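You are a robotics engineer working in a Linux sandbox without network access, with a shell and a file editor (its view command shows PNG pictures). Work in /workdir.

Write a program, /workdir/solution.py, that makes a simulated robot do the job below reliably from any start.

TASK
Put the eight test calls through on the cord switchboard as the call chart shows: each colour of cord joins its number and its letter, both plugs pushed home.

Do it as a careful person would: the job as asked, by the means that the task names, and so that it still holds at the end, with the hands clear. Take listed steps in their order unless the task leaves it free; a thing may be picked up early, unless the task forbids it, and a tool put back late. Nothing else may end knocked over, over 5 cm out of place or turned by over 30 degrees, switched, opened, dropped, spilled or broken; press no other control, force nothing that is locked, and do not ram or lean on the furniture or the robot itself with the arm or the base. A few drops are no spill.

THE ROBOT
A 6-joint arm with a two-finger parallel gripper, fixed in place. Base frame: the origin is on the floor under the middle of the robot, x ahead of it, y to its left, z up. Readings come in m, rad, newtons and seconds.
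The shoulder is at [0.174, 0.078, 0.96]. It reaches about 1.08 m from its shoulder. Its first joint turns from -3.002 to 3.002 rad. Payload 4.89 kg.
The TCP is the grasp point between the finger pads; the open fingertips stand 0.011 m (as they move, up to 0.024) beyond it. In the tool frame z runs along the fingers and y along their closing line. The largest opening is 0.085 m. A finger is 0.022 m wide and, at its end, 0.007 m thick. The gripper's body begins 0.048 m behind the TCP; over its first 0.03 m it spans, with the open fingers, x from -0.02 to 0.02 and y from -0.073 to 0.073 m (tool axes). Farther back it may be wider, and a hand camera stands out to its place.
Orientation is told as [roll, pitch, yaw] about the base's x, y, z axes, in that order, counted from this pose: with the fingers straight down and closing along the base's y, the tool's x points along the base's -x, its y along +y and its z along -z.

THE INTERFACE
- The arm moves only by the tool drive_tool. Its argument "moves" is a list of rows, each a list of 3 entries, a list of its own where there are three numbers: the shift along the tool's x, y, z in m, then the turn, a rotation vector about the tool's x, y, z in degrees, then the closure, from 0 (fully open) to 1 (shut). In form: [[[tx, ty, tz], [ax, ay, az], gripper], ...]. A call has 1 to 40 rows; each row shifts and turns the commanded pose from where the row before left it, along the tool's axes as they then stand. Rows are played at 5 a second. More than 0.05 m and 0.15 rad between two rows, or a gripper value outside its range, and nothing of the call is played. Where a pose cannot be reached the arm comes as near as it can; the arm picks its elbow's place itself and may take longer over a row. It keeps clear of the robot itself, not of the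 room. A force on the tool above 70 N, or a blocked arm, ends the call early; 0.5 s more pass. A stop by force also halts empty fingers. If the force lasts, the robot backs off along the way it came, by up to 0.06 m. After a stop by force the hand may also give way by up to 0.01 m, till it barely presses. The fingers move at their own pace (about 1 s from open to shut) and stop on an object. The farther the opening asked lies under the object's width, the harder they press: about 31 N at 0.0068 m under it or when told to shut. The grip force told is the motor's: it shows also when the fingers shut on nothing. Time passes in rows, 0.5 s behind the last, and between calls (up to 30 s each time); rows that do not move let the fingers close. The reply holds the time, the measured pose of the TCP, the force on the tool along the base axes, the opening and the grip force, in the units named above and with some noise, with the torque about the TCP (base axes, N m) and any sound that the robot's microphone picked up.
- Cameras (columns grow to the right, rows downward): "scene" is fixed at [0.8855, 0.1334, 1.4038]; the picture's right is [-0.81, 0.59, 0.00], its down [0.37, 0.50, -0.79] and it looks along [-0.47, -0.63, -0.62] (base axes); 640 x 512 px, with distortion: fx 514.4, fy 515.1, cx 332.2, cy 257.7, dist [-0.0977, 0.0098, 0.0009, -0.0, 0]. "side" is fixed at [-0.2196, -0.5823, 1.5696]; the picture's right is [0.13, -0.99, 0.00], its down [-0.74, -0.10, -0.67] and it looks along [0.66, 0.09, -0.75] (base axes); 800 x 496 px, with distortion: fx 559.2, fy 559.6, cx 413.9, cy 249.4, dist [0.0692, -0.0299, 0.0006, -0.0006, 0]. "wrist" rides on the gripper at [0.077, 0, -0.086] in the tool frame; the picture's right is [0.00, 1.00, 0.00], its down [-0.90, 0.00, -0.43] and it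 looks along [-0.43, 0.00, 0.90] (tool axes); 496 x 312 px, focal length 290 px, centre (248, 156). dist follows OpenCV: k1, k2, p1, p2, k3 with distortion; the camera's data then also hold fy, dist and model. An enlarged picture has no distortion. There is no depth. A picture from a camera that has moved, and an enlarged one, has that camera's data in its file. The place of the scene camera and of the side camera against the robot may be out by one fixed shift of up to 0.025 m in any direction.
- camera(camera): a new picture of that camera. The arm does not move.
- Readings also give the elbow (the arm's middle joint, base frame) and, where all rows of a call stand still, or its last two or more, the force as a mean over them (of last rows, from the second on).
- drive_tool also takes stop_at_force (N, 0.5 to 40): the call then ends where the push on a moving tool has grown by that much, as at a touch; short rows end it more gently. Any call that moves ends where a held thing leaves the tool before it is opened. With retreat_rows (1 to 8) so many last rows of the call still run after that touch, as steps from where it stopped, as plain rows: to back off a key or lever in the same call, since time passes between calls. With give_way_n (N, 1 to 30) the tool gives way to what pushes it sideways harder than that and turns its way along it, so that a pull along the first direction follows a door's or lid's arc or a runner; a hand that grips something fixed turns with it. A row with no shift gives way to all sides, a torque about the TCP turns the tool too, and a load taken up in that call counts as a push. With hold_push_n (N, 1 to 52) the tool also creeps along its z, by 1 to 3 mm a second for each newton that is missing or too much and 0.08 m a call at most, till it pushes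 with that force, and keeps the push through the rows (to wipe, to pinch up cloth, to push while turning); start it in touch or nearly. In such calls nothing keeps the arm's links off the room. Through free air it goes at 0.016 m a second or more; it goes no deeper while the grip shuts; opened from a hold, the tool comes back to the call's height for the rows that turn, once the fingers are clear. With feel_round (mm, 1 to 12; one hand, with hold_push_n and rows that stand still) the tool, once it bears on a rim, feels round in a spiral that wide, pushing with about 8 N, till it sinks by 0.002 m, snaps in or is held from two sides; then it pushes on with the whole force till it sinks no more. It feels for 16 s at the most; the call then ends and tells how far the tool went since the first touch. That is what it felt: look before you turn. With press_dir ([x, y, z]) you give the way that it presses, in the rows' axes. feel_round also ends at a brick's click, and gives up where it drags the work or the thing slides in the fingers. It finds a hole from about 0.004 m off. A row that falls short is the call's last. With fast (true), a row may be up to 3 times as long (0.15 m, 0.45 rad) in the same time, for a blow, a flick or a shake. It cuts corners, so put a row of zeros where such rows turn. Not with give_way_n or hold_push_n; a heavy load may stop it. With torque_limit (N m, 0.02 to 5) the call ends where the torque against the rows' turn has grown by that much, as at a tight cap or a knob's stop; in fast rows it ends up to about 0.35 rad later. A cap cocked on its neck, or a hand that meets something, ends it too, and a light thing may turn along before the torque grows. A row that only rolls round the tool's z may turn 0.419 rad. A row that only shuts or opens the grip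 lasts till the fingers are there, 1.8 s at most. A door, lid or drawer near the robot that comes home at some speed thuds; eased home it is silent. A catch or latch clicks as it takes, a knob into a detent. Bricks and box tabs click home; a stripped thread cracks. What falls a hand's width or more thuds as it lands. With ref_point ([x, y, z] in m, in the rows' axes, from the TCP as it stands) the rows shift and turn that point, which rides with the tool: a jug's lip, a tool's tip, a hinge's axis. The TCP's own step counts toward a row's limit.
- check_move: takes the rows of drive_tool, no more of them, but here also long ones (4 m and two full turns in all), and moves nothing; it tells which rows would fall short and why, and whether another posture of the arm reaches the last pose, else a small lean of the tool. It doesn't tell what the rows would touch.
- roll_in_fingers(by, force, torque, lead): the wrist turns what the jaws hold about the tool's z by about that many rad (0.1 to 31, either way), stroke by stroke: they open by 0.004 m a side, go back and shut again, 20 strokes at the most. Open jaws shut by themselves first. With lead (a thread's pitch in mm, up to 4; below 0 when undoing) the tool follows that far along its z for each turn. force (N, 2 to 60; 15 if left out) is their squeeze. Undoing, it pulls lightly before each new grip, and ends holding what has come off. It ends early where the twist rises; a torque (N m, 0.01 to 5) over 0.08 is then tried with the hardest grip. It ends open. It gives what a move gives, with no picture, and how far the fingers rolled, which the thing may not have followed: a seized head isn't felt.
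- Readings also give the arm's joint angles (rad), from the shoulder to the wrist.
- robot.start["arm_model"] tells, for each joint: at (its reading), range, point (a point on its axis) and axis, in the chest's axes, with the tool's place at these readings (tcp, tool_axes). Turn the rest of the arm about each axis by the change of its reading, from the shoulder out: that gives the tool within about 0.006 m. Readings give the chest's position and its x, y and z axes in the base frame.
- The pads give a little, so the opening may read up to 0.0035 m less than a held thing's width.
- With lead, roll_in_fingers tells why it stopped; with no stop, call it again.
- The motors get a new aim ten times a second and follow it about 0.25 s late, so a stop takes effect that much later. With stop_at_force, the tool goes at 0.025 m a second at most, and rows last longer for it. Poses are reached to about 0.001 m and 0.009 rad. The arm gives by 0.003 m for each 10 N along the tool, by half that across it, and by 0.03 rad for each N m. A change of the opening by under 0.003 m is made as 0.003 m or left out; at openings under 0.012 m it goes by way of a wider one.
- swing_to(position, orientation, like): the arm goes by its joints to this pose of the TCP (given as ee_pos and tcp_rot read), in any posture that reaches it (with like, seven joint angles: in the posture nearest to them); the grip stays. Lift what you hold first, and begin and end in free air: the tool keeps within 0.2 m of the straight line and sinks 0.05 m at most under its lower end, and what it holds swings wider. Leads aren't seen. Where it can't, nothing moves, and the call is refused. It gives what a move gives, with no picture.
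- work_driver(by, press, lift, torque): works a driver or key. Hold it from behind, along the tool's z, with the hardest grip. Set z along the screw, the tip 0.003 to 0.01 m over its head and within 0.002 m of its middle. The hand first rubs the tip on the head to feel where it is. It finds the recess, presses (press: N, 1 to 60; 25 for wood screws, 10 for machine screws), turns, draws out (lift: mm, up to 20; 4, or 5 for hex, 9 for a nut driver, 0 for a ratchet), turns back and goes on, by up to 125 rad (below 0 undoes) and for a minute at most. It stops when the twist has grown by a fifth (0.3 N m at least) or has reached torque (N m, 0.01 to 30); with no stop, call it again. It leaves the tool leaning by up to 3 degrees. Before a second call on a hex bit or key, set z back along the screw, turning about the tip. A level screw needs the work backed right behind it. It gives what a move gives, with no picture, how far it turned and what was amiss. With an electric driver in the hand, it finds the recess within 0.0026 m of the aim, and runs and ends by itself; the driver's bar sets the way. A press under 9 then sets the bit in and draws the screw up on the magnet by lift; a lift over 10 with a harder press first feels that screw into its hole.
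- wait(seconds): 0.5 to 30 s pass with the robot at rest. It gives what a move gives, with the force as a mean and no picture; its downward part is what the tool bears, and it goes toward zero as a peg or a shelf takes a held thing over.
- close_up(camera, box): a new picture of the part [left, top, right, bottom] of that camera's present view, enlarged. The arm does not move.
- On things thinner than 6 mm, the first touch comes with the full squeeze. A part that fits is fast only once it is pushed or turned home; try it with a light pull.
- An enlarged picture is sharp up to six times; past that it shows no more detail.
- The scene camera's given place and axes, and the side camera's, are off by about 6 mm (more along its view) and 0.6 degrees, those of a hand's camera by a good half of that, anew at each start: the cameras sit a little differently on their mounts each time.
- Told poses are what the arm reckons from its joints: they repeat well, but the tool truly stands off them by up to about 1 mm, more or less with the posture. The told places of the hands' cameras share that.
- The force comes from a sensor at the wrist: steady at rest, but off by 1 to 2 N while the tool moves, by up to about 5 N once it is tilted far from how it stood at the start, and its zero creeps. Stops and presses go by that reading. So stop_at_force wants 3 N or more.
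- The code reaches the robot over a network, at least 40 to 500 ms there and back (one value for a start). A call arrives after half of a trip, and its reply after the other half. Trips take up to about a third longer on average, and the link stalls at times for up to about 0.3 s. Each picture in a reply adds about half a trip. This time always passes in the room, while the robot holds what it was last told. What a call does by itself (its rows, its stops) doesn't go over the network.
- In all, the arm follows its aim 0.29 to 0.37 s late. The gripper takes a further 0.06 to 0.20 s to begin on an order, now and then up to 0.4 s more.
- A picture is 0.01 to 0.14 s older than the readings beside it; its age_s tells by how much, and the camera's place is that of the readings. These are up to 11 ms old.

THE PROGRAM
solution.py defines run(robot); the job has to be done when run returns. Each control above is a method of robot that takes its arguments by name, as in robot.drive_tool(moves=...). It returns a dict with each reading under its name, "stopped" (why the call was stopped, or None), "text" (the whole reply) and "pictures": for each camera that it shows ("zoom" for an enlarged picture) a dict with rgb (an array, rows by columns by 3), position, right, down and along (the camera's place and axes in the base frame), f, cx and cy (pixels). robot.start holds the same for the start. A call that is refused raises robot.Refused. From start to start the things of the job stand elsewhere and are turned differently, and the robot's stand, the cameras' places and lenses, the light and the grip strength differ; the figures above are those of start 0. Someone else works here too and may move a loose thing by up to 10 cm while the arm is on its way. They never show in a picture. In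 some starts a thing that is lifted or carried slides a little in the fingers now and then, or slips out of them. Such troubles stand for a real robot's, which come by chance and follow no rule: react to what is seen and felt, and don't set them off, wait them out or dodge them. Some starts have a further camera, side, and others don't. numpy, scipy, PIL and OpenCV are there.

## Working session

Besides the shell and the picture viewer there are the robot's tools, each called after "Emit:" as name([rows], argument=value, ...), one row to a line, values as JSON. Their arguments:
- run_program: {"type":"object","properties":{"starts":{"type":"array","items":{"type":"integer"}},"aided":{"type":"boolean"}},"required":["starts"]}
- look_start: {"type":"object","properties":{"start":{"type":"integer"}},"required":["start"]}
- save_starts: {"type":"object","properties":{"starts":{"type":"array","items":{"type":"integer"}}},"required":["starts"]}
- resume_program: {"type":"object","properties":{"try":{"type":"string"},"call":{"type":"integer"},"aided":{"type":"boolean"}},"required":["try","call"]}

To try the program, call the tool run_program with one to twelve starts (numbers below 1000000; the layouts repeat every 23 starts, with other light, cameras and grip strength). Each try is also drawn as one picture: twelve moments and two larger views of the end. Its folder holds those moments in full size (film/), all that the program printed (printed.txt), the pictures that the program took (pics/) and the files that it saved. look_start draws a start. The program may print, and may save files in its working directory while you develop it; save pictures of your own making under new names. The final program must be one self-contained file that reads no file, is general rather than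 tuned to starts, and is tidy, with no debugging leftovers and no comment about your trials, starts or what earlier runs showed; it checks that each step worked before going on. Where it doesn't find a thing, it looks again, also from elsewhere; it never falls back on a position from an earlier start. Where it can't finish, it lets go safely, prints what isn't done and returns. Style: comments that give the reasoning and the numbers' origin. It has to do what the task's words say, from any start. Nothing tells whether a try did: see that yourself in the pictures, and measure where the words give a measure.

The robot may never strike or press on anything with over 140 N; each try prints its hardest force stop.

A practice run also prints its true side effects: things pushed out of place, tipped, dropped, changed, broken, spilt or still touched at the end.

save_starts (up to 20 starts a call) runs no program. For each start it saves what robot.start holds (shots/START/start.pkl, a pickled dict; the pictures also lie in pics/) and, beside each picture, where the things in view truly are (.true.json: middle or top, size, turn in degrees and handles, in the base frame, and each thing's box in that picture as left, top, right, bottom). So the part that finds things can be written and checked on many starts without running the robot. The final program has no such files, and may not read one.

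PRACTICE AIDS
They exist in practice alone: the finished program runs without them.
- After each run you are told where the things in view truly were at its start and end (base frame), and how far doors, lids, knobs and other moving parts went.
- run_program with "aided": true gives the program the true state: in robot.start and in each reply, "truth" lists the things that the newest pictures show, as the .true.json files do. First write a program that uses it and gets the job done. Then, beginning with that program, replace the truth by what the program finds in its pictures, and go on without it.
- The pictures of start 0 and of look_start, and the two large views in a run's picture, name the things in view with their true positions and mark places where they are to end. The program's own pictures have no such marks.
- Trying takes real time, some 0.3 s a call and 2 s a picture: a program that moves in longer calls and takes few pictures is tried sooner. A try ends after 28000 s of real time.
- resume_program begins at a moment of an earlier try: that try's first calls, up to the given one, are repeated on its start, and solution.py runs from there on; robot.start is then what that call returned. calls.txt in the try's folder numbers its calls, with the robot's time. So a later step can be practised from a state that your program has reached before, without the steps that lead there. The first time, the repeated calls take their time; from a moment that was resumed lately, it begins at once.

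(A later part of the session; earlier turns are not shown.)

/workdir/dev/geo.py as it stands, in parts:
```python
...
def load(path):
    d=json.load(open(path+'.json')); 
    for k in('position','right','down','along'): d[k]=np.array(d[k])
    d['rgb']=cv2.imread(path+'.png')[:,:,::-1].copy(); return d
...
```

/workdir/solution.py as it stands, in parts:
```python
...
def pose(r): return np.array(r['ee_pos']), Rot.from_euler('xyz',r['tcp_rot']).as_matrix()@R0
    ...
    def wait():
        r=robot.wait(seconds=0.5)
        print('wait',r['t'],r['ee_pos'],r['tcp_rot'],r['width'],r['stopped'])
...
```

View /workdir/dev/m1.png

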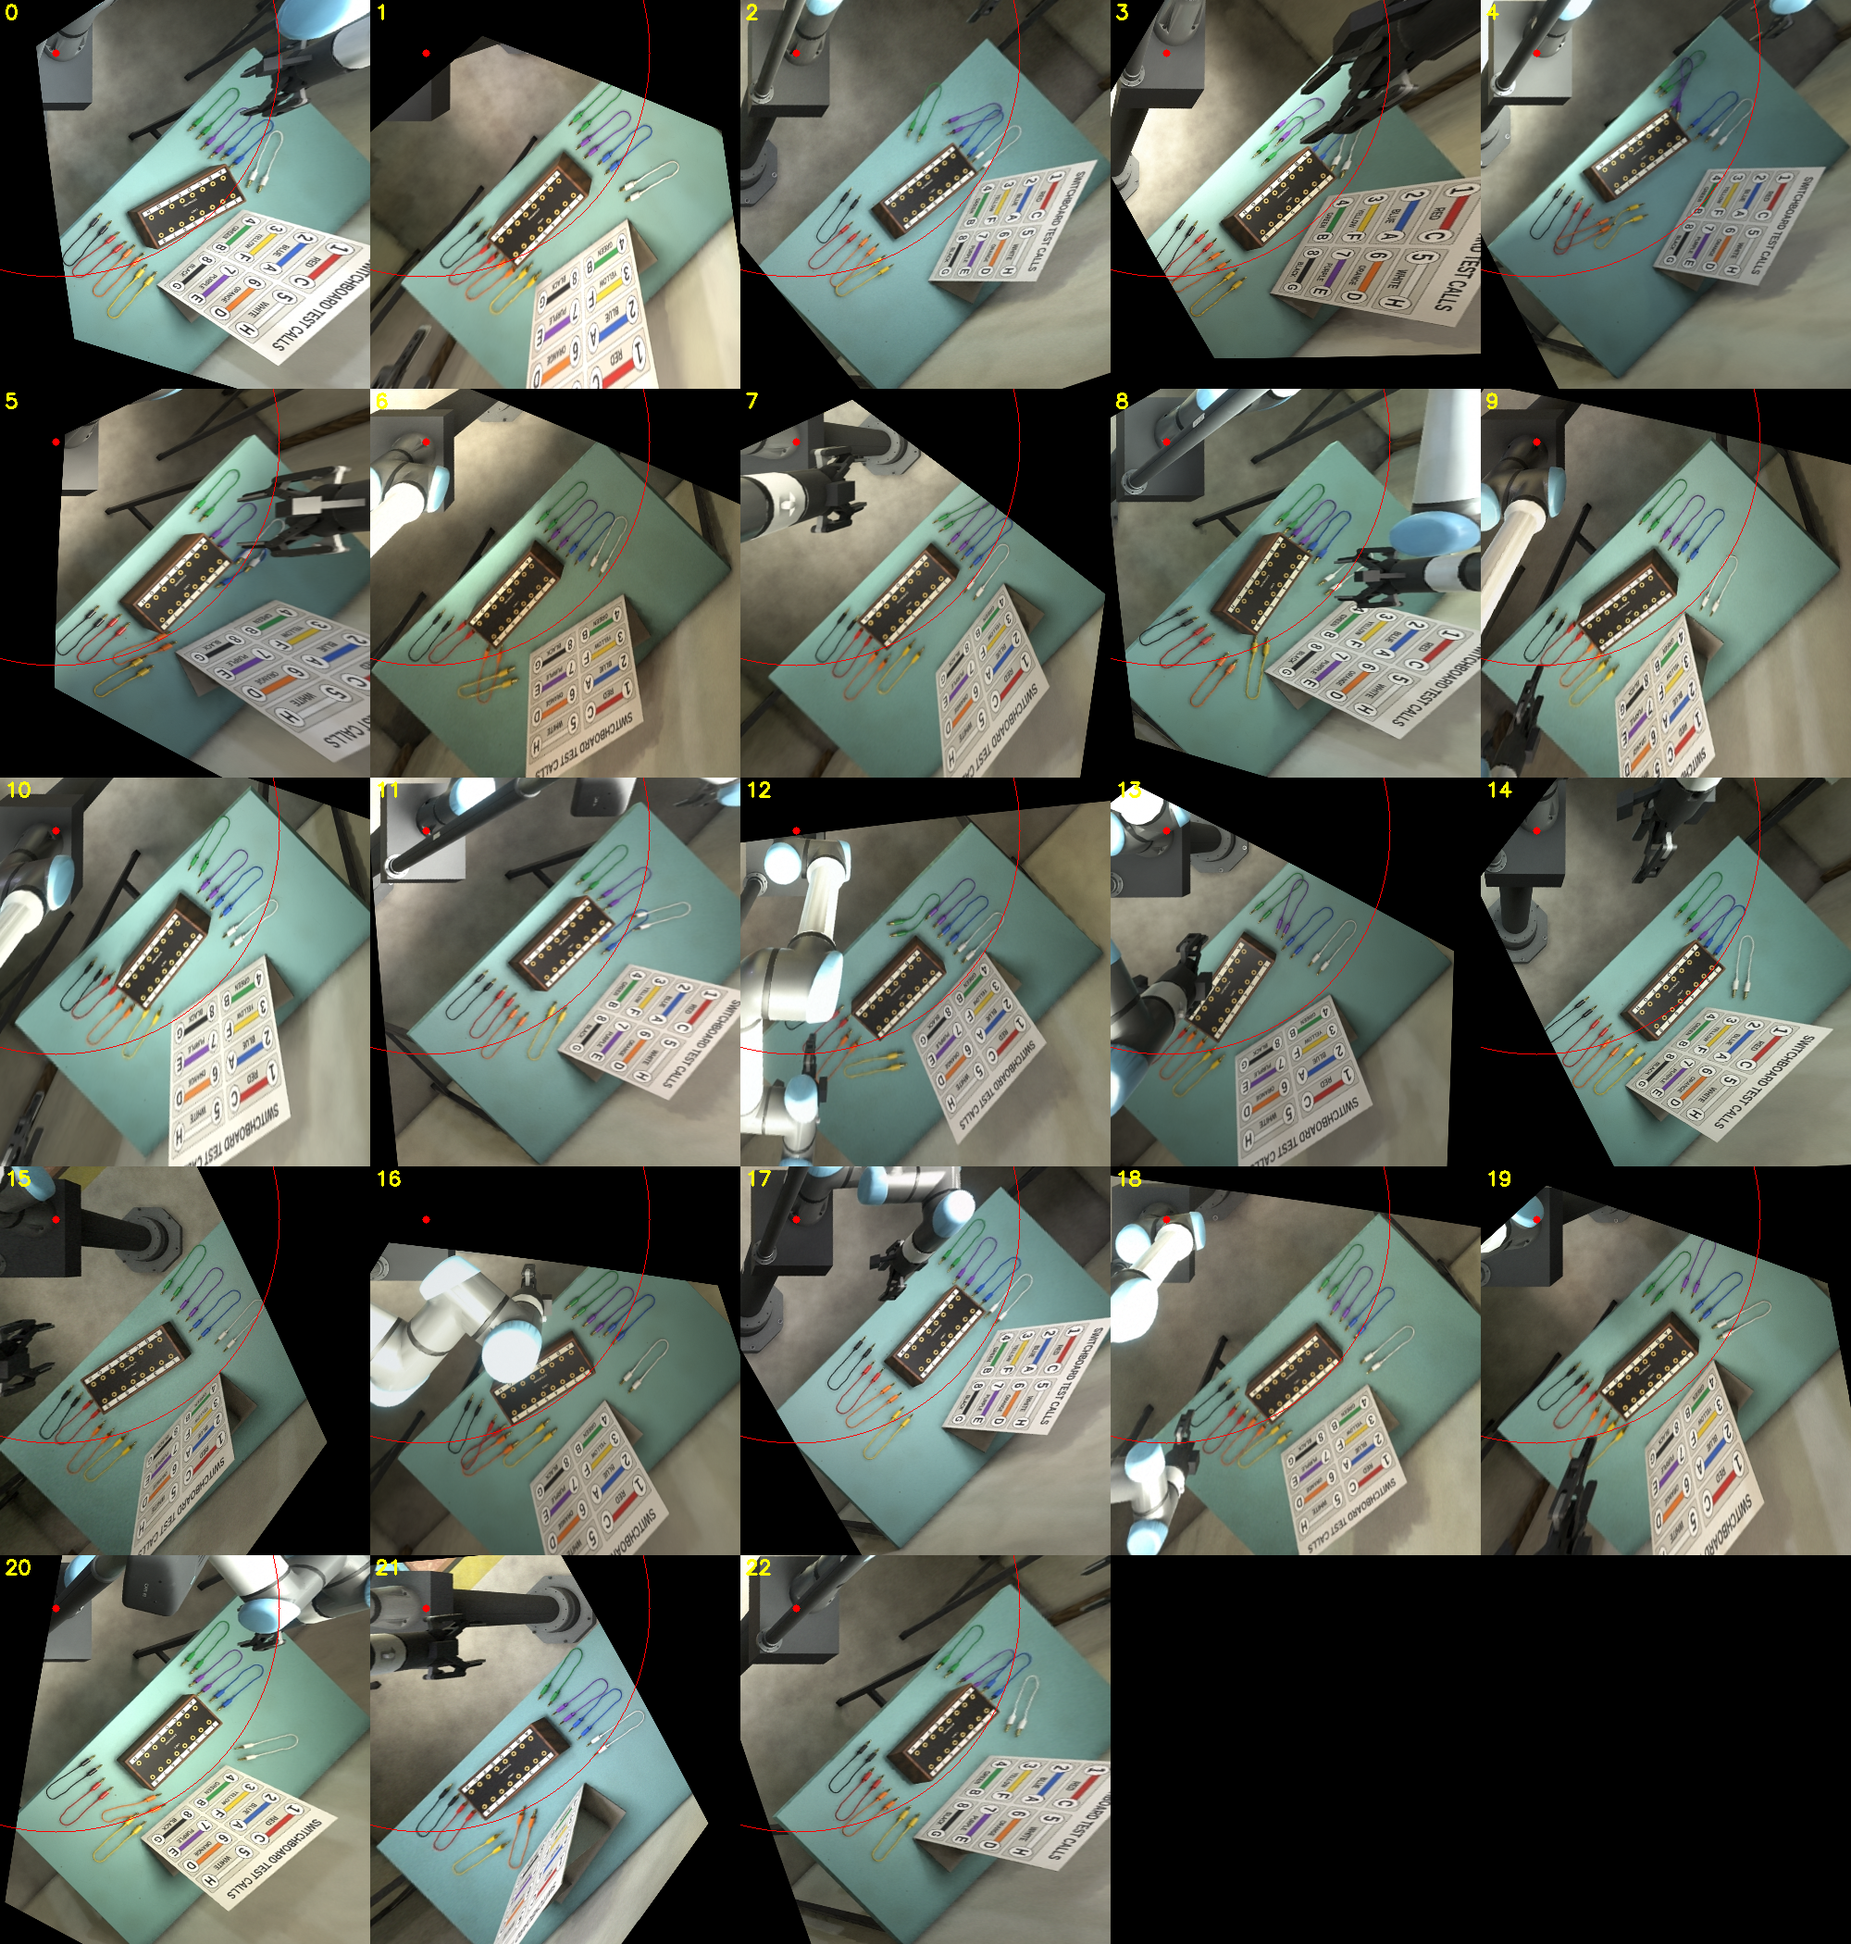

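```bash
cd /workdir/dev; cat > src/a_head.py <<'E'
import cv2
import numpy as np
from scipy.optimize import least_squares, linear_sum_assignment
from scipy.spatial.transform import Rotation

UP = np.array([0.0, 0.0, 1.0])
TOOL_AT_ZERO = np.diag([-1.0, 1.0, -1.0])   # the tool's axes at roll = pitch = yaw = 0

PITCH = 0.040
ROW_GAP = 0.072
RING_R = 0.008
BOARD_HALF = np.array([0.171, 0.073])
BOARD_HEIGHT = 0.060
JACKS = "12345678ABCDEFGH"


def unit(v):
    return v / np.linalg.norm(v, axis=-1, keepdims=True)


def level(yaw):
    """The level unit vector with this heading."""
    return np.array([np.cos(yaw), np.sin(yaw), 0.0])


def heading(v):
    return float(np.arctan2(v[1], v[0]))


def wrap(angle):
    return (angle + np.pi) % (2 * np.pi) - np.pi


def turn(rotvec):
    return Rotation.from_rotvec(rotvec).as_matrix()


def hand_axes(yaw, tilt):
    """Tool axes with a level closing line: x heads for yaw, z tips that way by tilt."""
    ahead = level(yaw)
    z = ahead * np.sin(tilt) - UP * np.cos(tilt)
    x = ahead * np.cos(tilt) + UP * np.sin(tilt)
    return np.column_stack([x, np.cross(z, x), z])


class View:
    """A picture with its camera."""

    def __init__(self, picture):
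        self.rgb = np.asarray(picture["rgb"], np.float32)
        self.position = np.array(picture["position"], float)
        axes = np.column_stack([picture[k] for k in ("right", "down", "along")])
        self.axes = Rotation.from_matrix(axes).as_matrix()
        self.told = (self.position, self.axes)
        self.focal = np.array([picture["f"], picture.get("fy", picture["f"])], float)
        self.centre = np.array([picture["cx"], picture["cy"]], float) - 0.5
        self.dist = picture.get("dist")
        self.size = np.array(self.rgb.shape[1::-1])

    def remount(self, error):
        """Correct the told pose by a shift and a turn in the camera's own axes."""
        position, axes = self.told
        self.position = position + axes @ error[:3]
        self.axes = axes @ turn(error[3:])
        return self

    def pixels(self, points):
        seen = (points - self.position) @ self.axes
        depth = np.maximum(seen[..., 2], 1e-3)
        x, y = seen[..., 0] / depth, seen[..., 1] / depth
        if self.dist is not None:
            k1, k2, p1, p2, k3 = self.dist
            r2 = np.minimum(x * x + y * y, 1.5)   # the polynomial folds back far outside the picture
            gain = 1 + r2 * (k1 + r2 * (k2 + r2 * k3))
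            x, y = (x * gain + 2 * p1 * x * y + p2 * (r2 + 2 * x * x),
                    y * gain + p1 * (r2 + 2 * y * y) + 2 * p2 * x * y)
        return np.stack([x, y], -1) * self.focal + self.centre

    def rays(self, pixels):
        flat = (np.asarray(pixels, float).reshape(-1, 2) - self.centre) / self.focal
        if self.dist is not None:
            flat = cv2.undistortPoints(flat[:, None], np.eye(3), np.array(self.dist, float))[:, 0]
        return unit(np.column_stack([flat, np.ones(len(flat))]) @ self.axes.T)

    def on_level(self, pixels, height):
        rays = self.rays(pixels)
        return self.position + rays * ((height - self.position[2]) / rays[:, 2:])

    def inside(self, pixels, margin=0):
        return np.all((pixels >= margin) & (pixels <= self.size - 1 - margin), axis=-1)

    def sample(self, pixels, image=None):
        """Colours (or values of image) at a two-dimensional array of pixel places."""
        image = self.rgb if image is None else image
        pixels = np.clip(pixels, -5000, 5000).astype(np.float32)
        return cv2.remap(image, pixels[..., 0], pixels[..., 1], cv2.INTER_LINEAR,
                         borderMode=cv2.BORDER_REPLICATE)


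def plane_grid(centre, right, down, half, step):
    """Points of a plane, as an array of rows and columns."""
    across = np.arange(-half[0], half[0] + step / 2, step)
    along = np.arange(-half[1], half[1] + step / 2, step)
    return centre + across[None, :, None] * right + along[:, None, None] * down

E
cat > src/b_board.py <<'E'

class Board:
    """The switchboard: x runs from jack 8 to jack 1, y from the numbers to the letters."""

    def __init__(self, x, y, top, yaw):
        self.pose = np.array([x, y, top, yaw], float)
        self.centre, self.top, self.yaw = self.pose[:3], top, yaw
        self.table = top - BOARD_HEIGHT
        self.axes = turn(UP * yaw)
        index = np.arange(16)
        flat = np.column_stack([(3.5 - index % 8) * PITCH, (index // 8 - 0.5) * ROW_GAP, 0 * index])
        self.jacks = self.centre + flat @ self.axes.T

    def jack(self, name):
        return self.jacks[JACKS.index(name)]

    def local(self, points):
        return (points - self.centre) @ self.axes


def brassiness(rgb):
    """How yellow a pixel is, whatever its brightness."""
    return (0.5 * (rgb[..., 0] + rgb[..., 1]) - rgb[..., 2]) / (rgb.mean(-1) + 25)


def find_board(view, top, centre, half):
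    step = 0.002
    grid = plane_grid(np.append(centre[:2], top), level(0), level(np.pi / 2), (half, half), step)
    pixels = view.pixels(grid)
    rgb = view.sample(pixels)
    signal = brassiness(rgb) + 0.5 * np.log(rgb.mean(-1) + 25)
    blob = cv2.GaussianBlur(signal, (0, 0), 2.5) - cv2.GaussianBlur(signal, (0, 0), 6)
    yellow = brassiness(rgb)
    yellow = cv2.GaussianBlur(yellow, (0, 0), 2.5) - cv2.GaussianBlur(yellow, (0, 0), 6)
    peak = (yellow == cv2.dilate(yellow, np.ones((9, 9)))) & (yellow > 0.03) & view.inside(pixels, 3)
    spots = grid[peak][np.argsort(-yellow[peak])[:150]]
    best = (0, None)
    gaps = np.linalg.norm(spots[:, None] - spots, axis=-1)
    for a, b in zip(*np.nonzero(abs(gaps - 3 * PITCH) < 0.008)):
        yaw = heading(spots[b] - spots[a])
        if (spots[a] @ level(yaw + np.pi / 2)) > 0:
            continue
        model = Board(0, 0, 0, yaw).jacks
        scale = gaps[a, b] / (3 * PITCH)
        for anchor in (3, 4, 5, 6, 7, 11, 12, 13, 14, 15):
            placed = spots[a] + (model - model[anchor]) * scale
            miss = np.linalg.norm(placed[:, None] - spots, axis=-1).min(1)
            score = np.clip(1.5 - miss / 0.004, 0, 1).sum()
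            if score > best[0]:
                best = (score, Board(*placed.mean(0), yaw))
    return best


def ring_centre(view, guess, search):
    """The pixel of a jack's middle, from the outer edge of its brass ring, or None."""
    step = 0.00025
    if not view.inside(view.pixels(guess), 2):
        return None
    half = RING_R + 0.003 + search
    grid = plane_grid(guess, level(0), level(np.pi / 2), (half, half), 2 * step)
    radius = np.hypot(*np.mgrid[-21:22, -21:22]) * 2 * step
    ring = ((radius > 0.55 * RING_R) & (radius < RING_R)).astype(np.float32)
    match = cv2.matchTemplate(brassiness(view.sample(view.pixels(grid))), ring, cv2.TM_CCOEFF_NORMED)
    _, quality, _, (col, row) = cv2.minMaxLoc(match)
    if quality < 0.5:
        return None
    centre = grid[row + 21, col + 21]
    angles = np.linspace(0, 2 * np.pi, 48, endpoint=False)
    spokes = np.column_stack([np.cos(angles), np.sin(angles), 0 * angles])
    radii = RING_R + np.arange(-8, 9) * step
    for _ in range(2):
        pixels = view.pixels(centre + spokes[:, None] * radii[:, None])
        light = view.sample(pixels)[..., :2].mean(-1)
        fall = np.maximum(light[:, :-1] - light[:, 1:], 0) ** 2
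        edge = fall @ (radii[:-1] + step / 2) / (fall.sum(1) + 1e-9)
        good = view.inside(pixels).all(1) & (light[:, :6].max(1) > 1.25 * light[:, -6:].min(1) + 5)
        design = np.column_stack([spokes[:, :2], np.ones(len(spokes))])
        for limit in (0.0008, 0.0004, 0.0003):
            if good.sum() < 32:
                return None
            fit = np.linalg.lstsq(design[good], edge[good], rcond=None)[0]
            good &= abs(design @ fit - edge) < limit
        centre = centre + np.append(fit[:2], 0)
    ring_centre.r.append(fit[2])
    return view.pixels(centre) if abs(fit[2] - RING_R) < 0.001 else None
ring_centre.r=[]


def see_rings(view, board, search):
    found = [(k, ring_centre(view, jack, search)) for k, jack in enumerate(board.jacks)]
    found = [(k, pixel) for k, pixel in found if pixel is not None]
    return view, np.array([k for k, _ in found], int), np.array([p for _, p in found]).reshape(-1, 2)


def fit_board(sightings, board, mount, free_mount=True):
    """The board's pose and the wrist camera's mounting error that explain the rings best."""
    spread = np.array([0.004] * 3 + [0.006] * 3) * (1 if free_mount else 1e-3)

    def misses(guess):
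        jacks = Board(*guess[:4]).jacks
        parts = [(guess[4:] - mount) / spread * 0.3]
        for view, index, pixels in sightings:
            view.remount(guess[4:])
            metres = np.linalg.norm(jacks[index] - view.position, axis=1) / view.focal[0]
            parts.append(((view.pixels(jacks[index]) - pixels) * metres[:, None]).ravel() / 0.0003)
        return np.concatenate(parts)

    fit = least_squares(misses, np.append(board.pose, mount), loss="soft_l1", x_scale=0.001)
    error = 0.0003 * np.sqrt(np.mean(misses(fit.x)[6:] ** 2))
    return Board(*fit.x[:4]), fit.x[4:], error

E
cat src/a_head.py src/b_board.py > lib.py; cat > t2.py <<'E'
import pickle,time
from lib import *
for i in range(26):
    s=pickle.load(open(f'../shots/{i}/start.pkl','rb'))
    o=[]
    for c in('scene','side'):
        t=time.time()
        sc,b=find_board(View(s['pictures'][c]),0.80,np.array([0.3,-0.3,0]),0.9)
        o.append((round(sc,1),b.pose[:2].round(3),round(np.degrees(b.yaw),1),round(time.time()-t,2)))
    print(i,*o)
E
python3 t2.py
```

```text
0 (np.float64(15.9), array([ 0.483, -0.594]), np.float64(28.7), 0.32) (np.float64(14.9), array([ 0.518, -0.581]), np.float64(28.7), 0.26)
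1 (np.float64(16.0), array([ 0.514, -0.529]), np.float64(46.4), 0.3) (np.float64(15.8), array([ 0.512, -0.546]), np.float64(45.7), 0.26)
2 (np.float64(15.7), array([ 0.53 , -0.526]), np.float64(39.0), 0.24) (np.float64(16.0), array([ 0.518, -0.541]), np.float64(39.6), 0.25)
3 (np.float64(14.3), array([ 0.42 , -0.595]), np.float64(43.0), 0.27) (np.float64(15.8), array([ 0.438, -0.576]), np.float64(43.0), 0.26)
4 (np.float64(15.5), array([ 0.431, -0.391]), np.float64(37.8), 0.23) (np.float64(15.8), array([ 0.412, -0.403]), np.float64(36.9), 0.22)
5 (np.float64(15.8), array([ 0.459, -0.516]), np.float64(46.4), 0.25) (np.float64(15.7), array([ 0.468, -0.528]), np.float64(45.7), 0.26)
6 (np.float64(14.7), array([ 0.411, -0.555]), np.float64(47.7), 0.24) (np.float64(15.1), array([ 0.413, -0.541]), np.float64(47.7), 0.22)
7 (np.float64(14.4), array([ 0.518, -0.553]), np.float64(46.3), 0.3) (np.float64(15.4), array([ 0.504, -0.555]), np.float64(45.7), 0.24)
8 (np.float64(16.0), array([ 0.396, -0.517]), np.float64(54.1), 0.26) (np.float64(15.5), array([ 0.381, -0.54 ]), np.float64(55.2), 0.23)
9 (np.float64(15.7), array([ 0.421, -0.562]), np.float64(37.5), 0.25) (np.float64(15.7), array([ 0.415, -0.558]), np.float64(38.0), 0.24)
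10 (np.float64(15.0), array([ 0.482, -0.418]), np.float64(52.4), 0.24) (np.float64(15.7), array([ 0.478, -0.41 ]), np.float64(51.0), 0.24)
11 (np.float64(15.3), array([ 0.54 , -0.436]), np.float64(44.3), 0.26) (np.float64(15.5), array([ 0.541, -0.43 ]), np.float64(44.3), 0.25)
12 (np.float64(15.8), array([ 0.438, -0.569]), np.float64(45.7), 0.24) (np.float64(14.8), array([ 0.441, -0.565]), np.float64(45.0), 0.27)
13 (np.float64(15.6), array([ 0.337, -0.541]), np.float64(55.8), 0.29) (np.float64(15.3), array([ 0.314, -0.564]), np.float64(55.0), 0.23)
14 (np.float64(14.8), array([ 0.539, -0.637]), np.float64(47.0), 0.27) (np.float64(14.5), array([ 0.546, -0.62 ]), np.float64(47.0), 0.31)
15 (np.float64(15.9), array([ 0.406, -0.537]), np.float64(33.4), 0.27) (np.float64(15.7), array([ 0.389, -0.539]), np.float64(33.4), 0.27)
16 (np.float64(16.0), array([ 0.511, -0.564]), np.float64(32.9), 0.27) (np.float64(14.0), array([ 0.502, -0.573]), np.float64(32.1), 0.25)
17 (np.float64(15.4), array([ 0.566, -0.446]), np.float64(49.1), 0.26) (np.float64(15.7), array([ 0.557, -0.459]), np.float64(47.7), 0.25)
18 (np.float64(16.0), array([ 0.536, -0.546]), np.float64(40.9), 0.25) (np.float64(15.9), array([ 0.545, -0.554]), np.float64(41.6), 0.25)
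19 (np.float64(16.0), array([ 0.504, -0.526]), np.float64(43.0), 0.27) (np.float64(15.4), array([ 0.497, -0.514]), np.float64(43.6), 0.26)
20 (np.float64(16.0), array([ 0.448, -0.492]), np.float64(44.3), 0.24) (np.float64(16.0), array([ 0.462, -0.502]), np.float64(44.3), 0.24)
21 (np.float64(15.3), array([ 0.441, -0.575]), np.float64(42.3), 0.27) (np.float64(15.1), array([ 0.431, -0.579]), np.float64(41.6), 0.26)
22 (np.float64(15.9), array([ 0.562, -0.499]), np.float64(46.4), 0.25) (np.float64(15.8), array([ 0.568, -0.49 ]), np.float64(45.7), 0.25)
23 (np.float64(16.0), array([ 0.503, -0.59 ]), np.float64(28.7), 0.25) (np.float64(15.7), array([ 0.504, -0.583]), np.float64(28.7), 0.27)
24 (np.float64(16.0), array([ 0.539, -0.549]), np.float64(47.0), 0.27) (np.float64(16.0), array([ 0.546, -0.546]), np.float64(45.7), 0.27)
25 (np.float64(15.4), array([ 0.515, -0.536]), np.float64(39.1), 0.27) (np.float64(15.9), array([ 0.517, -0.52 ]), np.float64(39.6), 0.26)
```

```bash
cd /workdir/dev; cat > src/c_arm.py <<'E'

class Kinematics:
    """Closed-form joint angles of the six-joint arm, elbow up and wrist as at the start."""

    def __init__(self, start):
        model = start["arm_model"]
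        used = [k for k, axis in enumerate(model["axis"]) if np.any(axis)]
        chest = np.array(start["chest position"])
        point = np.array(model["point"])[used] + chest
        self.range = np.array(model["range"])[used]
        self.foot = point[0]
        side = np.array(model["axis"])[used[1]]
        tcp, tool_z = np.array(model["tcp"]) + chest, np.array(model["tool_axes"][2])
        self.hand = (tcp - point[4]) @ tool_z
        wrist = tcp - self.hand * tool_z
        self.offset = (wrist - self.foot) @ side
        flat = point - np.outer((point - self.foot) @ side, side)
        self.upper, self.fore = np.linalg.norm(np.diff(flat[1:4], axis=0), axis=1)
        self.knuckle = np.linalg.norm(wrist - point[4])

    def solve(self, position, axes):
        """Joint angles, and the places of elbow, forearm's end, first and second wrist joint."""
        wrist = position - self.hand * axes[:, 2]
        span = np.hypot(*(wrist - self.foot)[:2])
        if span < 2 * self.offset:
            return None
        swing = heading(wrist - self.foot) - np.arcsin(self.offset / span)
        out, side = level(swing), level(swing + np.pi / 2)
        link = unit(np.cross(side, axes[:, 2]))
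        first = wrist + self.knuckle * link
        reach, rise = (first - self.foot) @ out, (first - self.foot)[2]
        bend = (reach ** 2 + rise ** 2 - self.upper ** 2 - self.fore ** 2) / (2 * self.upper * self.fore)
        if abs(bend) > 1:
            return None
        elbow = np.arccos(bend)
        lift = np.arctan2(reach, rise) - np.arctan2(self.fore * np.sin(elbow), self.upper + self.fore * bend)
        nod = wrap(lift + elbow - np.arctan2(-link[2], -link @ out) - np.pi / 2) + np.pi / 2
        roll = np.arctan2(np.cross(link, axes[:, 0]) @ axes[:, 2], link @ axes[:, 0])
        angles = np.array([swing, lift, elbow, nod, np.arccos(side @ axes[:, 2]), roll])
        knee = self.foot + self.upper * (out * np.sin(lift) + UP * np.cos(lift))
        return angles, np.array([knee, first - self.offset * side, first, wrist])

E
cat src/a_head.py src/b_board.py src/c_arm.py > lib.py; cat > t3.py <<'E'
import pickle,time
from lib import *
np.set_printoptions(precision=3,suppress=True)
s=pickle.load(open(f'../shots/0/start.pkl','rb'))
K=Kinematics(s); print(vars(K))
for f in('003','004'):
  for r in pickle.load(open(f'../runs/{f}_start0/log.pkl','rb')):
    if 'ee_pos' in r:
        a,l=K.solve(np.array(r['ee_pos']),Rotation.from_euler('xyz',r['tcp_rot']).as_matrix()@TOOL_AT_ZERO)
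        print(a,np.delete(r['joint angles'],2),l[0],r['elbow'])
E
python3 t3.py
```

```text
{'range': array([[-2.967,  2.967],
       [-1.658,  1.955],
       [ 0.035,  2.862],
       [-1.152,  4.765],
       [-2.967,  2.967],
       [-3.054,  3.054]]), 'foot': array([0.06, 0.  , 0.96]), 'hand': np.float64(0.24200053), 'offset': np.float64(0.13403716404457092), 'upper': np.float64(0.4250475721218427), 'fore': np.float64(0.3920274087773365), 'knuckle': np.float64(0.09999755996972742)}
[-1.047  0.857  0.529  1.819  1.686 -0.234] [-1.047  0.855  0.531  0.955  1.688 -0.234] [ 0.221 -0.278  1.238] [0.227, -0.2741, 1.2389]
[-1.034  1.001  0.645  2.081  1.679 -0.224] [-1.035  1.     0.648  1.213  1.679 -0.223] [ 0.243 -0.307  1.189] [0.249, -0.3039, 1.19]
[-0.78   0.759  1.138  2.335  1.563  0.002] [-0.778  0.759  1.138  1.459  1.564  0.003] [ 0.268 -0.205  1.268] [0.2731, -0.2011, 1.2679]
[-1.02   0.291  1.794  2.323  1.023 -0.43 ] [-1.021  0.29   1.794  1.847  1.023 -0.429] [ 0.124 -0.104  1.367] [0.13, -0.1001, 1.3669]
[-1.022  0.292  1.793  2.326  1.019 -0.433] [-1.021  0.291  1.794  1.847  1.019 -0.433] [ 0.124 -0.104  1.367] [0.1301, -0.0999, 1.367]
[-1.023  0.293  1.793  2.329  1.017 -2.008] [-1.023  0.291  1.794  1.845  1.016 -2.007] [ 0.124 -0.105  1.367] [0.13, -0.1009, 1.3669]
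[-1.023  0.292  1.795  2.329  1.016 -2.006] [-1.023  0.291  1.794  1.843  1.016 -2.007] [ 0.124 -0.104  1.367] [0.13, -0.1009, 1.3669]
[-1.023  0.292  1.795  2.329  1.016 -2.006] [-1.023  0.291  1.794  1.843  1.016 -2.007] [ 0.124 -0.104  1.367] [0.13, -0.1009, 1.3669]
```

```bash
cd /workdir/dev; sed -i 's/nod = wrap(lift + elbow - np.arctan2(-link\[2\], -link @ out) - np.pi \/ 2) + np.pi \/ 2/nod = wrap(lift + elbow + np.arctan2(-link[2], -link @ out) - np.pi \/ 2) + np.pi \/ 2/' src/c_arm.py
cat >> src/c_arm.py <<'E'

class Pose:
    """A place of the TCP with a level closing line (see hand_axes)."""

    def __init__(self, position, yaw, tilt):
        self.position, self.yaw, self.tilt = np.array(position, float), float(yaw), float(tilt)
        self.axes = hand_axes(yaw, tilt)

    def shifted(self, shift):
        return Pose(self.position + shift, self.yaw, self.tilt)

    def towards(self, other, step, step_angle):
        """Poses on the straight way to other, other included."""
        angle = np.hypot(other.yaw - self.yaw, other.tilt - self.tilt)
        count = int(max(np.linalg.norm(other.position - self.position) / step, angle / step_angle)) + 1
        return [Pose(self.position + part * (other.position - self.position),
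                     self.yaw + part * (other.yaw - self.yaw), self.tilt + part * (other.tilt - self.tilt))
                for part in np.arange(1, count + 1) / count]


FULL_OPENING = 0.085
CAMERA_AT = np.array([0.077, 0.0, -0.086])
CAMERA_LEAN = np.radians(25.5)


class Arm:
    """The robot's controls, in poses of the base frame."""

    def __init__(self, robot):
        self.robot = robot
        self.kinematics = Kinematics(robot.start)
        self.mount = np.zeros(6)
        self.opening = FULL_OPENING
        self.take(robot.start)
        self.aim = (self.position, self.axes)

    def take(self, reading):
        self.reading = reading
        self.position = np.array(reading["ee_pos"], float)
        self.axes = Rotation.from_euler("xyz", reading["tcp_rot"]).as_matrix() @ TOOL_AT_ZERO
        self.force = np.array(reading["wrist_force"], float)
        self.width = reading["width"]
        return reading

    def pose_at(self, position, yaw, tilt):
        """A pose whose yaw is counted from the heading at which the last joint is in mid range."""
        middle = heading(np.asarray(position) - self.kinematics.foot) + np.pi - 0.2
        return Pose(position, middle + wrap(yaw - middle), tilt)

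    @property
    def pose(self):
        position, axes = self.aim
        yaw = heading(np.cross(UP, axes[:, 1]))
        return self.pose_at(position, yaw, np.arctan2(axes[:, 2] @ level(yaw), -axes[2, 2]))

    def drive(self, targets, **options):
        """Play one row for each (position, axes); tell whether all of them ran."""
        for begin in range(0, len(targets), 40):
            position, axes = self.aim
            rows = []
            for next_position, next_axes in targets[begin:begin + 40]:
                rotvec = Rotation.from_matrix(axes.T @ next_axes).as_rotvec(degrees=True)
                rows.append([(axes.T @ (next_position - position)).tolist(), rotvec.tolist(),
                             float(1 - self.opening / FULL_OPENING)])
                position, axes = next_position, next_axes
            self.take(self.robot.drive_tool(moves=rows, **options))
            if self.reading["stopped"] or np.linalg.norm(self.position - position) > 0.02:
                self.aim = (self.position, self.axes)
                return False
            self.aim = (position, axes)
        return True

    def move(self, *poses, step=0.04, **options):
        way = [self.pose]
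        for pose in poses:
            way += way[-1].towards(pose, step, 0.13)
        return self.drive([(pose.position, pose.axes) for pose in way[1:]], **options)

    def grip(self, opening):
        self.opening = opening
        self.drive([self.aim])
        return self.width

    def rest(self, seconds=0.5):
        self.take(self.robot.wait(seconds=seconds))

    def look(self, camera="wrist", box=None):
        if box is None:
            view = View(self.robot.camera(camera=camera)["pictures"][camera])
        else:
            box = [int(round(edge)) for edge in box]
            view = View(self.robot.close_up(camera=camera, box=box)["pictures"]["zoom"])
        return view.remount(self.mount) if camera == "wrist" else view

    def looking_at(self, point, distance, yaw, tilt):
        """The pose from which the wrist camera has point in the middle of its picture."""
        sight = hand_axes(yaw, tilt - CAMERA_LEAN)[:, 2]
        return self.pose_at(point - distance * sight - hand_axes(yaw, tilt) @ CAMERA_AT, yaw, tilt)

E
cat > build.sh <<'E'
#!/bin/bash
# usage: build.sh main_file
cd /workdir/dev
cat src/[a-y]_*.py > lib.py
cat lib.py $1 > ../solution.py
python3 -m py_compile ../solution.py
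E
chmod +x build.sh
cat > exp1.py <<'E'

def run(robot):
    import pickle
    np.set_printoptions(precision=4,suppress=True,linewidth=150)
    arm=Arm(robot)
    sc,board=find_board(View(robot.start['pictures']['scene']),0.80,np.array([0.3,-0.3,0]),0.9)
    D=np.radians
    views=[]
    y0=board.yaw+np.pi/2
    for dist,dy,tilt,off in [(0.30,0,15,0),(0.24,80,25,0),(0.22,60,-10,0.0),(0.2,0,-25,0.06),(0.2,0,-25,-0.06),(0.22,-60,-10,0),(0.24,-80,25,0),(0.24,-80,55,0),(0.19,0,5,0),(0.24,80,55,0)]:
        p=arm.looking_at(board.centre+board.axes[:,0]*off,dist,y0+D(dy),D(tilt))
        print(p.position,arm.kinematics.solve(p.position,p.axes)[0])
        ok=arm.move(p); arm.rest()
        print(ok,arm.position-p.position,arm.reading['stopped'])
        v=arm.look(); views.append(v)
        views.append(arm.look(box=[124,60,372,216]))
    pickle.dump(([ (v.rgb.astype(np.uint8),v.told,v.focal,v.centre) for v in views],board.pose),open('views.pkl','wb'))
E
./build.sh exp1.py
```

```text
(no output)
```

Emit:
run_program(starts=[0,4])

```text
start 0: the program ran to its end; ended at 45 s after 40 calls; force stops 0; side effects: none; picture: runs/005_start0/film.png
truly, at the start (base frame, m): red patch cord middle [0.185, -0.786, 0.743]; red patch plug middle [0.265, -0.692, 0.747], turned -51.0 degrees; red patch plug middle [0.293, -0.726, 0.747], turned 130.0 degrees; blue patch cord middle [0.791, -0.313, 0.743]; blue patch plug middle [0.687, -0.381, 0.747], turned 133.0 degrees; blue patch plug middle [0.717, -0.413, 0.747], turned 134.0 degrees; yellow patch cord middle [0.311, -0.925, 0.743]; yellow patch plug middle [0.372, -0.816, 0.747], turned 141.0 degrees; yellow patch plug middle [0.406, -0.844, 0.747], turned -39.0 degrees; green patch cord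 middle [0.669, -0.201, 0.743]; green patch plug middle [0.568, -0.272, 0.747], turned -45.0 degrees; green patch plug middle [0.599, -0.303, 0.747], turned 135.0 degrees; white patch cord middle [0.845, -0.373, 0.743]; white patch plug middle [0.773, -0.474, 0.747], turned -26.0 degrees; white patch plug middle [0.813, -0.493, 0.747], turned 155.0 degrees; orange patch cord middle [0.259, -0.847, 0.743]
truly, at the end (base frame, m): red patch cord middle [0.185, -0.786, 0.743]; red patch plug middle [0.265, -0.692, 0.747], turned -51.0 degrees; red patch plug middle [0.293, -0.726, 0.747], turned 130.0 degrees; blue patch cord middle [0.791, -0.313, 0.743]; blue patch plug middle [0.687, -0.381, 0.747], turned 133.0 degrees; blue patch plug middle [0.717, -0.413, 0.747], turned 134.0 degrees; yellow patch cord middle [0.311, -0.925, 0.743]; yellow patch plug middle [0.372, -0.816, 0.747], turned 141.0 degrees; yellow patch plug middle [0.406, -0.844, 0.747], turned -39.0 degrees; green patch cord middle [0.669, -0.201, 0.743]; green patch plug middle [0.568, -0.272, 0.747], turned -45.0 degrees; green patch plug middle [0.599, -0.303, 0.747], turned 135.0 degrees; white patch cord middle [0.845, -0.373, 0.743]; white patch plug middle [0.773, -0.474, 0.747], turned -26.0 degrees; white patch plug middle [0.813, -0.493, 0.747], turned 155.0 degrees; orange patch cord middle [0.259, -0.847, 0.743]
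[ 0.4817 -0.5916  0.992 ] [-1.1318  0.7487  0.8728  1.3603  1.5867 -0.0596]
True [ 0.0004  0.0008 -0.0005] None
[ 0.5126 -0.5838  0.9295] [-0.9601  0.7535  1.0972  1.7205  1.9885 -1.2586]
True [ 0.0001  0.     -0.0004] None
[ 0.446  -0.593   0.9078] [-1.2416  0.5556  1.4957  2.112   1.4071 -1.2137]
True [ 0.0002 -0.0003 -0.0001] None
[ 0.5124 -0.5228  0.8818] [-1.0496  0.5035  1.8394  2.7792  1.5795  0.0186]
True [-0.0003  0.0001 -0.0003] None
[ 0.4072 -0.5804  0.8818] [-1.2606  0.4703  1.8942  2.7939  1.4907 -0.173 ]
True [-0.0005  0.0002 -0.0004] None
[ 0.5022 -0.5623  0.9078] [-1.0406  0.5948  1.437   2.1152  1.7243  1.0703]
True [-0.0006 -0.0001 -0.0002] None
[ 0.4585 -0.6135  0.9295] [-1.3112  0.6776  1.2148  1.7063  1.1738  1.1176]
True [ 0.0002 -0.0004  0.0005] None
[ 0.4112 -0.6513  0.8965] [-1.491   0.9176  0.9659  1.2082  0.8255  0.7026]
True [ 0.0003 -0.0003  0.0003] None
[ 0.4842 -0.5962  0.8856] [-1.1348  0.7117  1.2424  1.867   1.5764 -0.0644]
True [ 0.0003 -0.0001 -0.0002] None
[ 0.57   -0.5644  0.8965] [-0.7795  1.095   0.6438  1.169   2.3922 -0.8519]
True [-0.0001  0.0004 -0.0002] None

start 4: the program ran to its end; ended at 40 s after 40 calls; force stops 0; side effects: none; picture: runs/005_start4/film.png
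truly, at the start (base frame, m): red patch cord middle [0.175, -0.71, 0.744]; red patch plug middle [0.217, -0.593, 0.747], turned -29.0 degrees; red patch plug middle [0.254, -0.615, 0.747], turned -35.0 degrees; blue patch cord middle [0.751, -0.227, 0.743]; blue patch plug middle [0.647, -0.293, 0.747], turned 133.0 degrees; blue patch plug middle [0.677, -0.325, 0.747], turned 133.0 degrees; yellow patch cord middle [0.343, -0.692, 0.743]; yellow patch plug middle [0.43, -0.601, 0.747], turned 110.0 degrees; yellow patch plug middle [0.445, -0.642, 0.747], turned -70.0 degrees; green patch cord middle [0.627, -0.077, 0.745]; green patch plug middle [0.528, -0.151, 0.747], turned 136.0 degrees; green patch plug middle [0.546, -0.167, 0.747], turned 130.0 degrees; white patch cord middle [0.813, -0.261, 0.743]; white patch plug middle [0.714, -0.335, 0.747], turned -44.0 degrees; white patch plug middle [0.745, -0.365, 0.747], turned 137.0 degrees; orange patch cord middle [0.21, -0.717, 0.745]
truly, at the end (base frame, m): red patch cord middle [0.175, -0.71, 0.744]; red patch plug middle [0.217, -0.593, 0.747], turned -29.0 degrees; red patch plug middle [0.254, -0.615, 0.747], turned -35.0 degrees; blue patch cord middle [0.751, -0.227, 0.743]; blue patch plug middle [0.647, -0.293, 0.747], turned 133.0 degrees; blue patch plug middle [0.677, -0.325, 0.747], turned 133.0 degrees; yellow patch cord middle [0.343, -0.692, 0.743]; yellow patch plug middle [0.43, -0.601, 0.747], turned 110.0 degrees; yellow patch plug middle [0.445, -0.642, 0.747], turned -70.0 degrees; green patch cord middle [0.627, -0.077, 0.745]; green patch plug middle [0.528, -0.151, 0.747], turned 136.0 degrees; green patch plug middle [0.546, -0.167, 0.747], turned 130.0 degrees; white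 patch cord middle [0.813, -0.261, 0.743]; white patch plug middle [0.714, -0.335, 0.747], turned -44.0 degrees; white patch plug middle [0.745, -0.365, 0.747], turned 137.0 degrees; orange patch cord middle [0.21, -0.717, 0.745]
[ 0.4296 -0.3887  0.992 ] [-1.0467  0.2695  1.6073  1.6173  1.6058 -0.1309]
True [-0.0004 -0.0006  0.0003] None
[ 0.4589 -0.3761  0.9295] [-0.8202  0.3309  1.7777  1.9869  1.9909 -1.2793]
True [-0.0004 -0.0003  0.0007] None
[ 0.3945 -0.3957  0.9078] [-1.2134  0.1574  2.0638  2.2599  1.4006 -1.3462]
True [0.0004 0.0001 0.0005] None
[ 0.449  -0.3159  0.8818] [-0.9636  0.1506  2.3802  2.9666  1.5486 -0.0475]
True [-0.0007 -0.      0.0005] None
[ 0.3542 -0.3894  0.8818] [-1.2817  0.1067  2.4243  2.941   1.4172 -0.3385]
True [-0.0004  0.0001  0.0006] None
[ 0.4451 -0.3565  0.9078] [-0.9346  0.1986  2.0296  2.3196  1.7197  1.0169]
True [ 0.0001 -0.0004  0.    ] None
[ 0.4101 -0.414   0.9295] [-1.2887  0.2683  1.8291  1.8576  1.2027  0.9738]
True [ 0.     -0.0004  0.0003] None
[ 0.3694 -0.4588  0.8965] [-1.5017  0.543   1.6179  1.381   0.9386  0.5385]
True [-0.0002 -0.0002  0.0002] None
[ 0.4328 -0.3928  0.8856] [-1.0557  0.3084  1.8879  2.1099  1.5833 -0.1439]
True [-0.0003 -0.0004 -0.0004] None
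[ 0.5124 -0.3479  0.8965] [-0.5852  0.6332  1.5049  1.5373  2.3727 -0.8091]
True [0.0003 0.0002 0.0001] None
```

```bash
cd /workdir/dev; cat > devutil.py <<'E'
import pickle, numpy as np, cv2, json, glob
from lib import *
def mkview(t):
    rgb,told,focal,centre=t[:4]
    v=View(dict(rgb=rgb,position=told[0],right=told[1][:,0],down=told[1][:,1],along=told[1][:,2],f=focal[0],fy=focal[1],cx=centre[0]+.5,cy=centre[1]+.5))
    return v
def loadpic(path):
    d=json.load(open(path+'.json')); d['rgb']=cv2.imread(path+'.png')[:,:,::-1].copy(); return View(d)
def tile(ims,cols):
    H=max(i.shape[0] for i in ims); W=max(i.shape[1] for i in ims)
    rows=(len(ims)+cols-1)//cols
    out=np.zeros((H*rows,W*cols,3),np.uint8)
    for k,i in enumerate(ims):
        out[(k//cols)*H:(k//cols)*H+i.shape[0],(k%cols)*W:(k%cols)*W+i.shape[1]]=np.clip(i,0,255)
    return out
def save(name,ims,cols): cv2.imwrite(name,tile(ims,cols)[:,:,::-1])
np.set_printoptions(precision=4,suppress=True,linewidth=160)
E
cat > t4.py <<'E'
from devutil import *
import lib
for st in(0,4):
    vs,pose=pickle.load(open(f'../runs/005_start{st}/views.pkl','rb'))
    vs=[mkview(t) for t in vs]
    board=Board(*pose); mount=np.zeros(6)
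    sc,board=find_board(vs[0],0.80,board.centre,0.3); print(sc,board.pose,pose)
    for search in(0.012,0.003,0.002):
        ring_centre.r=[]
        S=[see_rings(v.remount(mount),board,search) for v in vs]
        print([len(s[1]) for s in S],np.median(ring_centre.r))
        S=[s for s in S if len(s[1])]
        board,mount,err=fit_board(S,board,np.zeros(6)); print(board.pose,mount,err)
    def f(x):
        lib.PITCH,lib.ROW_GAP=x[10:12]
        J=Board(*x[:4]).jacks
        return np.concatenate([(v.remount(x[4:10]).pixels(J[i])-p).ravel()/v.focal[0]*200 for v,i,p in S])
    r=least_squares(f,np.r_[board.pose,mount,0.04,0.072],x_scale=0.001); print(r.x,np.sqrt(np.mean(r.fun**2)))
    f(r.x);b=Board(*r.x[:4])
    for v,i,p in S:
        e=(v.on_level(p,b.top)-b.jacks[i])*1000
        print(len(i),e.mean(0)[:2],e.std(0)[:2])
    lib.PITCH,lib.ROW_GAP=0.04,0.072
    save(f'm{st}.png',[v.rgb for v in vs[::2]],4)
E
python3 t4.py
```

```text
13.017996270372695 [ 0.5059 -0.5757  0.8     0.5007] [ 0.4829 -0.5939  0.8     0.5007]
[16, 12, 13, 6, 11, 8, 15, 7, 11, 7, 12, 7, 12, 6, 11, 8, 14, 7, 12, 8] 0.008676544253810054
[ 0.5081 -0.5766  0.8005  0.506 ] [ 0.0011  0.0004  0.     -0.004  -0.     -0.0039] 0.0007063242883502419
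[16, 12, 13, 6, 11, 8, 14, 7, 11, 7, 12, 7, 12, 6, 11, 8, 14, 7, 12, 8] 0.008665395649251357
[ 0.5082 -0.5766  0.8005  0.5061] [ 0.0012  0.0004 -0.     -0.0041 -0.0004 -0.0037] 0.0006951078755719382
[16, 12, 13, 6, 10, 8, 14, 7, 11, 7, 12, 7, 12, 6, 11, 8, 14, 7, 12, 8] 0.00866768595956045
[ 0.5082 -0.5766  0.8005  0.506 ] [ 0.0012  0.0004 -0.     -0.0044 -0.0003 -0.0037] 0.0006951475192532404
[ 0.5081 -0.5767  0.8007  0.5055  0.0009  0.0021  0.0012  0.0029  0.0004 -0.0034  0.04    0.0699] 0.1859050871143369
16 [-0.0552 -0.0602] [0.0605 0.0538]
12 [-0.0817 -0.0649] [0.0535 0.0526]
13 [0.3352 0.0456] [0.06   0.0662]
6 [0.2961 0.0129] [0.0306 0.0336]
10 [ 0.0993 -0.1699] [0.1238 0.0785]
8 [ 0.16   -0.1783] [0.1072 0.0924]
14 [-0.1592 -0.1423] [0.1123 0.0914]
7 [-0.1359 -0.1714] [0.0674 0.0732]
11 [-0.1017 -0.226 ] [0.0944 0.1101]
7 [-0.0991 -0.1476] [0.0468 0.0817]
12 [0.2207 0.2548] [0.158  0.1423]
7 [0.1873 0.2716] [0.0951 0.0937]
12 [0.217  0.1021] [0.0726 0.0852]
6 [0.1826 0.1053] [0.0577 0.0579]
11 [ 0.0553 -0.247 ] [0.07   0.1824]
8 [ 0.0522 -0.1583] [0.0746 0.1532]
14 [0.0524 0.0662] [0.0935 0.0827]
7 [0.0667 0.0908] [0.0428 0.0604]
12 [-0.2922  0.4978] [0.1498 0.0975]
8 [-0.2936  0.4578] [0.1065 0.0461]
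12.395345469081017 [ 0.4138 -0.4233  0.8     0.6401] [ 0.4311 -0.3907  0.8     0.6596]
[16, 12, 13, 6, 13, 7, 12, 8, 15, 9, 11, 6, 13, 7, 12, 8, 12, 4, 12, 8] 0.008304266462054927
[ 0.4148 -0.4216  0.7999  0.6539] [ 0.0007 -0.0007 -0.0069 -0.005   0.0055 -0.001 ] 0.0006812925261068151
[16, 12, 13, 6, 12, 7, 11, 8, 13, 9, 9, 6, 13, 7, 12, 8, 11, 4, 11, 8] 0.008555556116978516
[ 0.4149 -0.4217  0.7998  0.6555] [ 0.0007 -0.001  -0.0069 -0.0061  0.0053 -0.0016] 0.0006751032629762861
[16, 12, 13, 6, 12, 7, 11, 8, 13, 9, 9, 6, 13, 7, 12, 8, 11, 4, 11, 8] 0.008560010520927135
[ 0.4149 -0.4217  0.7998  0.6553] [ 0.0007 -0.001  -0.0069 -0.0061  0.0054 -0.0016] 0.0006775697212264959
[ 0.4148 -0.4215  0.8001  0.6561  0.001   0.0012 -0.006   0.0027  0.0042 -0.002   0.04    0.0699] 0.11522348113482646
16 [ 0.0127 -0.0615] [0.0266 0.0215]
12 [ 0.0118 -0.0792] [0.0269 0.0239]
13 [-0.2284  0.0576] [0.0303 0.034 ]
6 [-0.1962  0.048 ] [0.0383 0.0307]
12 [ 0.0241 -0.1171] [0.0659 0.0379]
7 [ 0.0236 -0.1087] [0.0385 0.032 ]
11 [0.2246 0.0061] [0.0347 0.0909]
8 [ 0.2309 -0.0209] [0.0385 0.0192]
13 [0.0434 0.1515] [0.0946 0.0353]
9 [0.0922 0.1753] [0.0397 0.0437]
9 [ 0.2114 -0.0596] [0.049  0.0388]
6 [ 0.21   -0.0505] [0.0339 0.0545]
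13 [-0.015   0.0266] [0.0504 0.0327]
7 [0.0222 0.0396] [0.0192 0.0308]
12 [-0.3113  0.0871] [0.0566 0.0821]
8 [-0.3198  0.0667] [0.0629 0.0685]
11 [-0.1879 -0.1178] [0.0216 0.0307]
4 [-0.1734 -0.1293] [0.0197 0.0131]
11 [ 0.0215 -0.0891] [0.0291 0.0249]
8 [ 0.0429 -0.072 ] [0.0327 0.0219]
```

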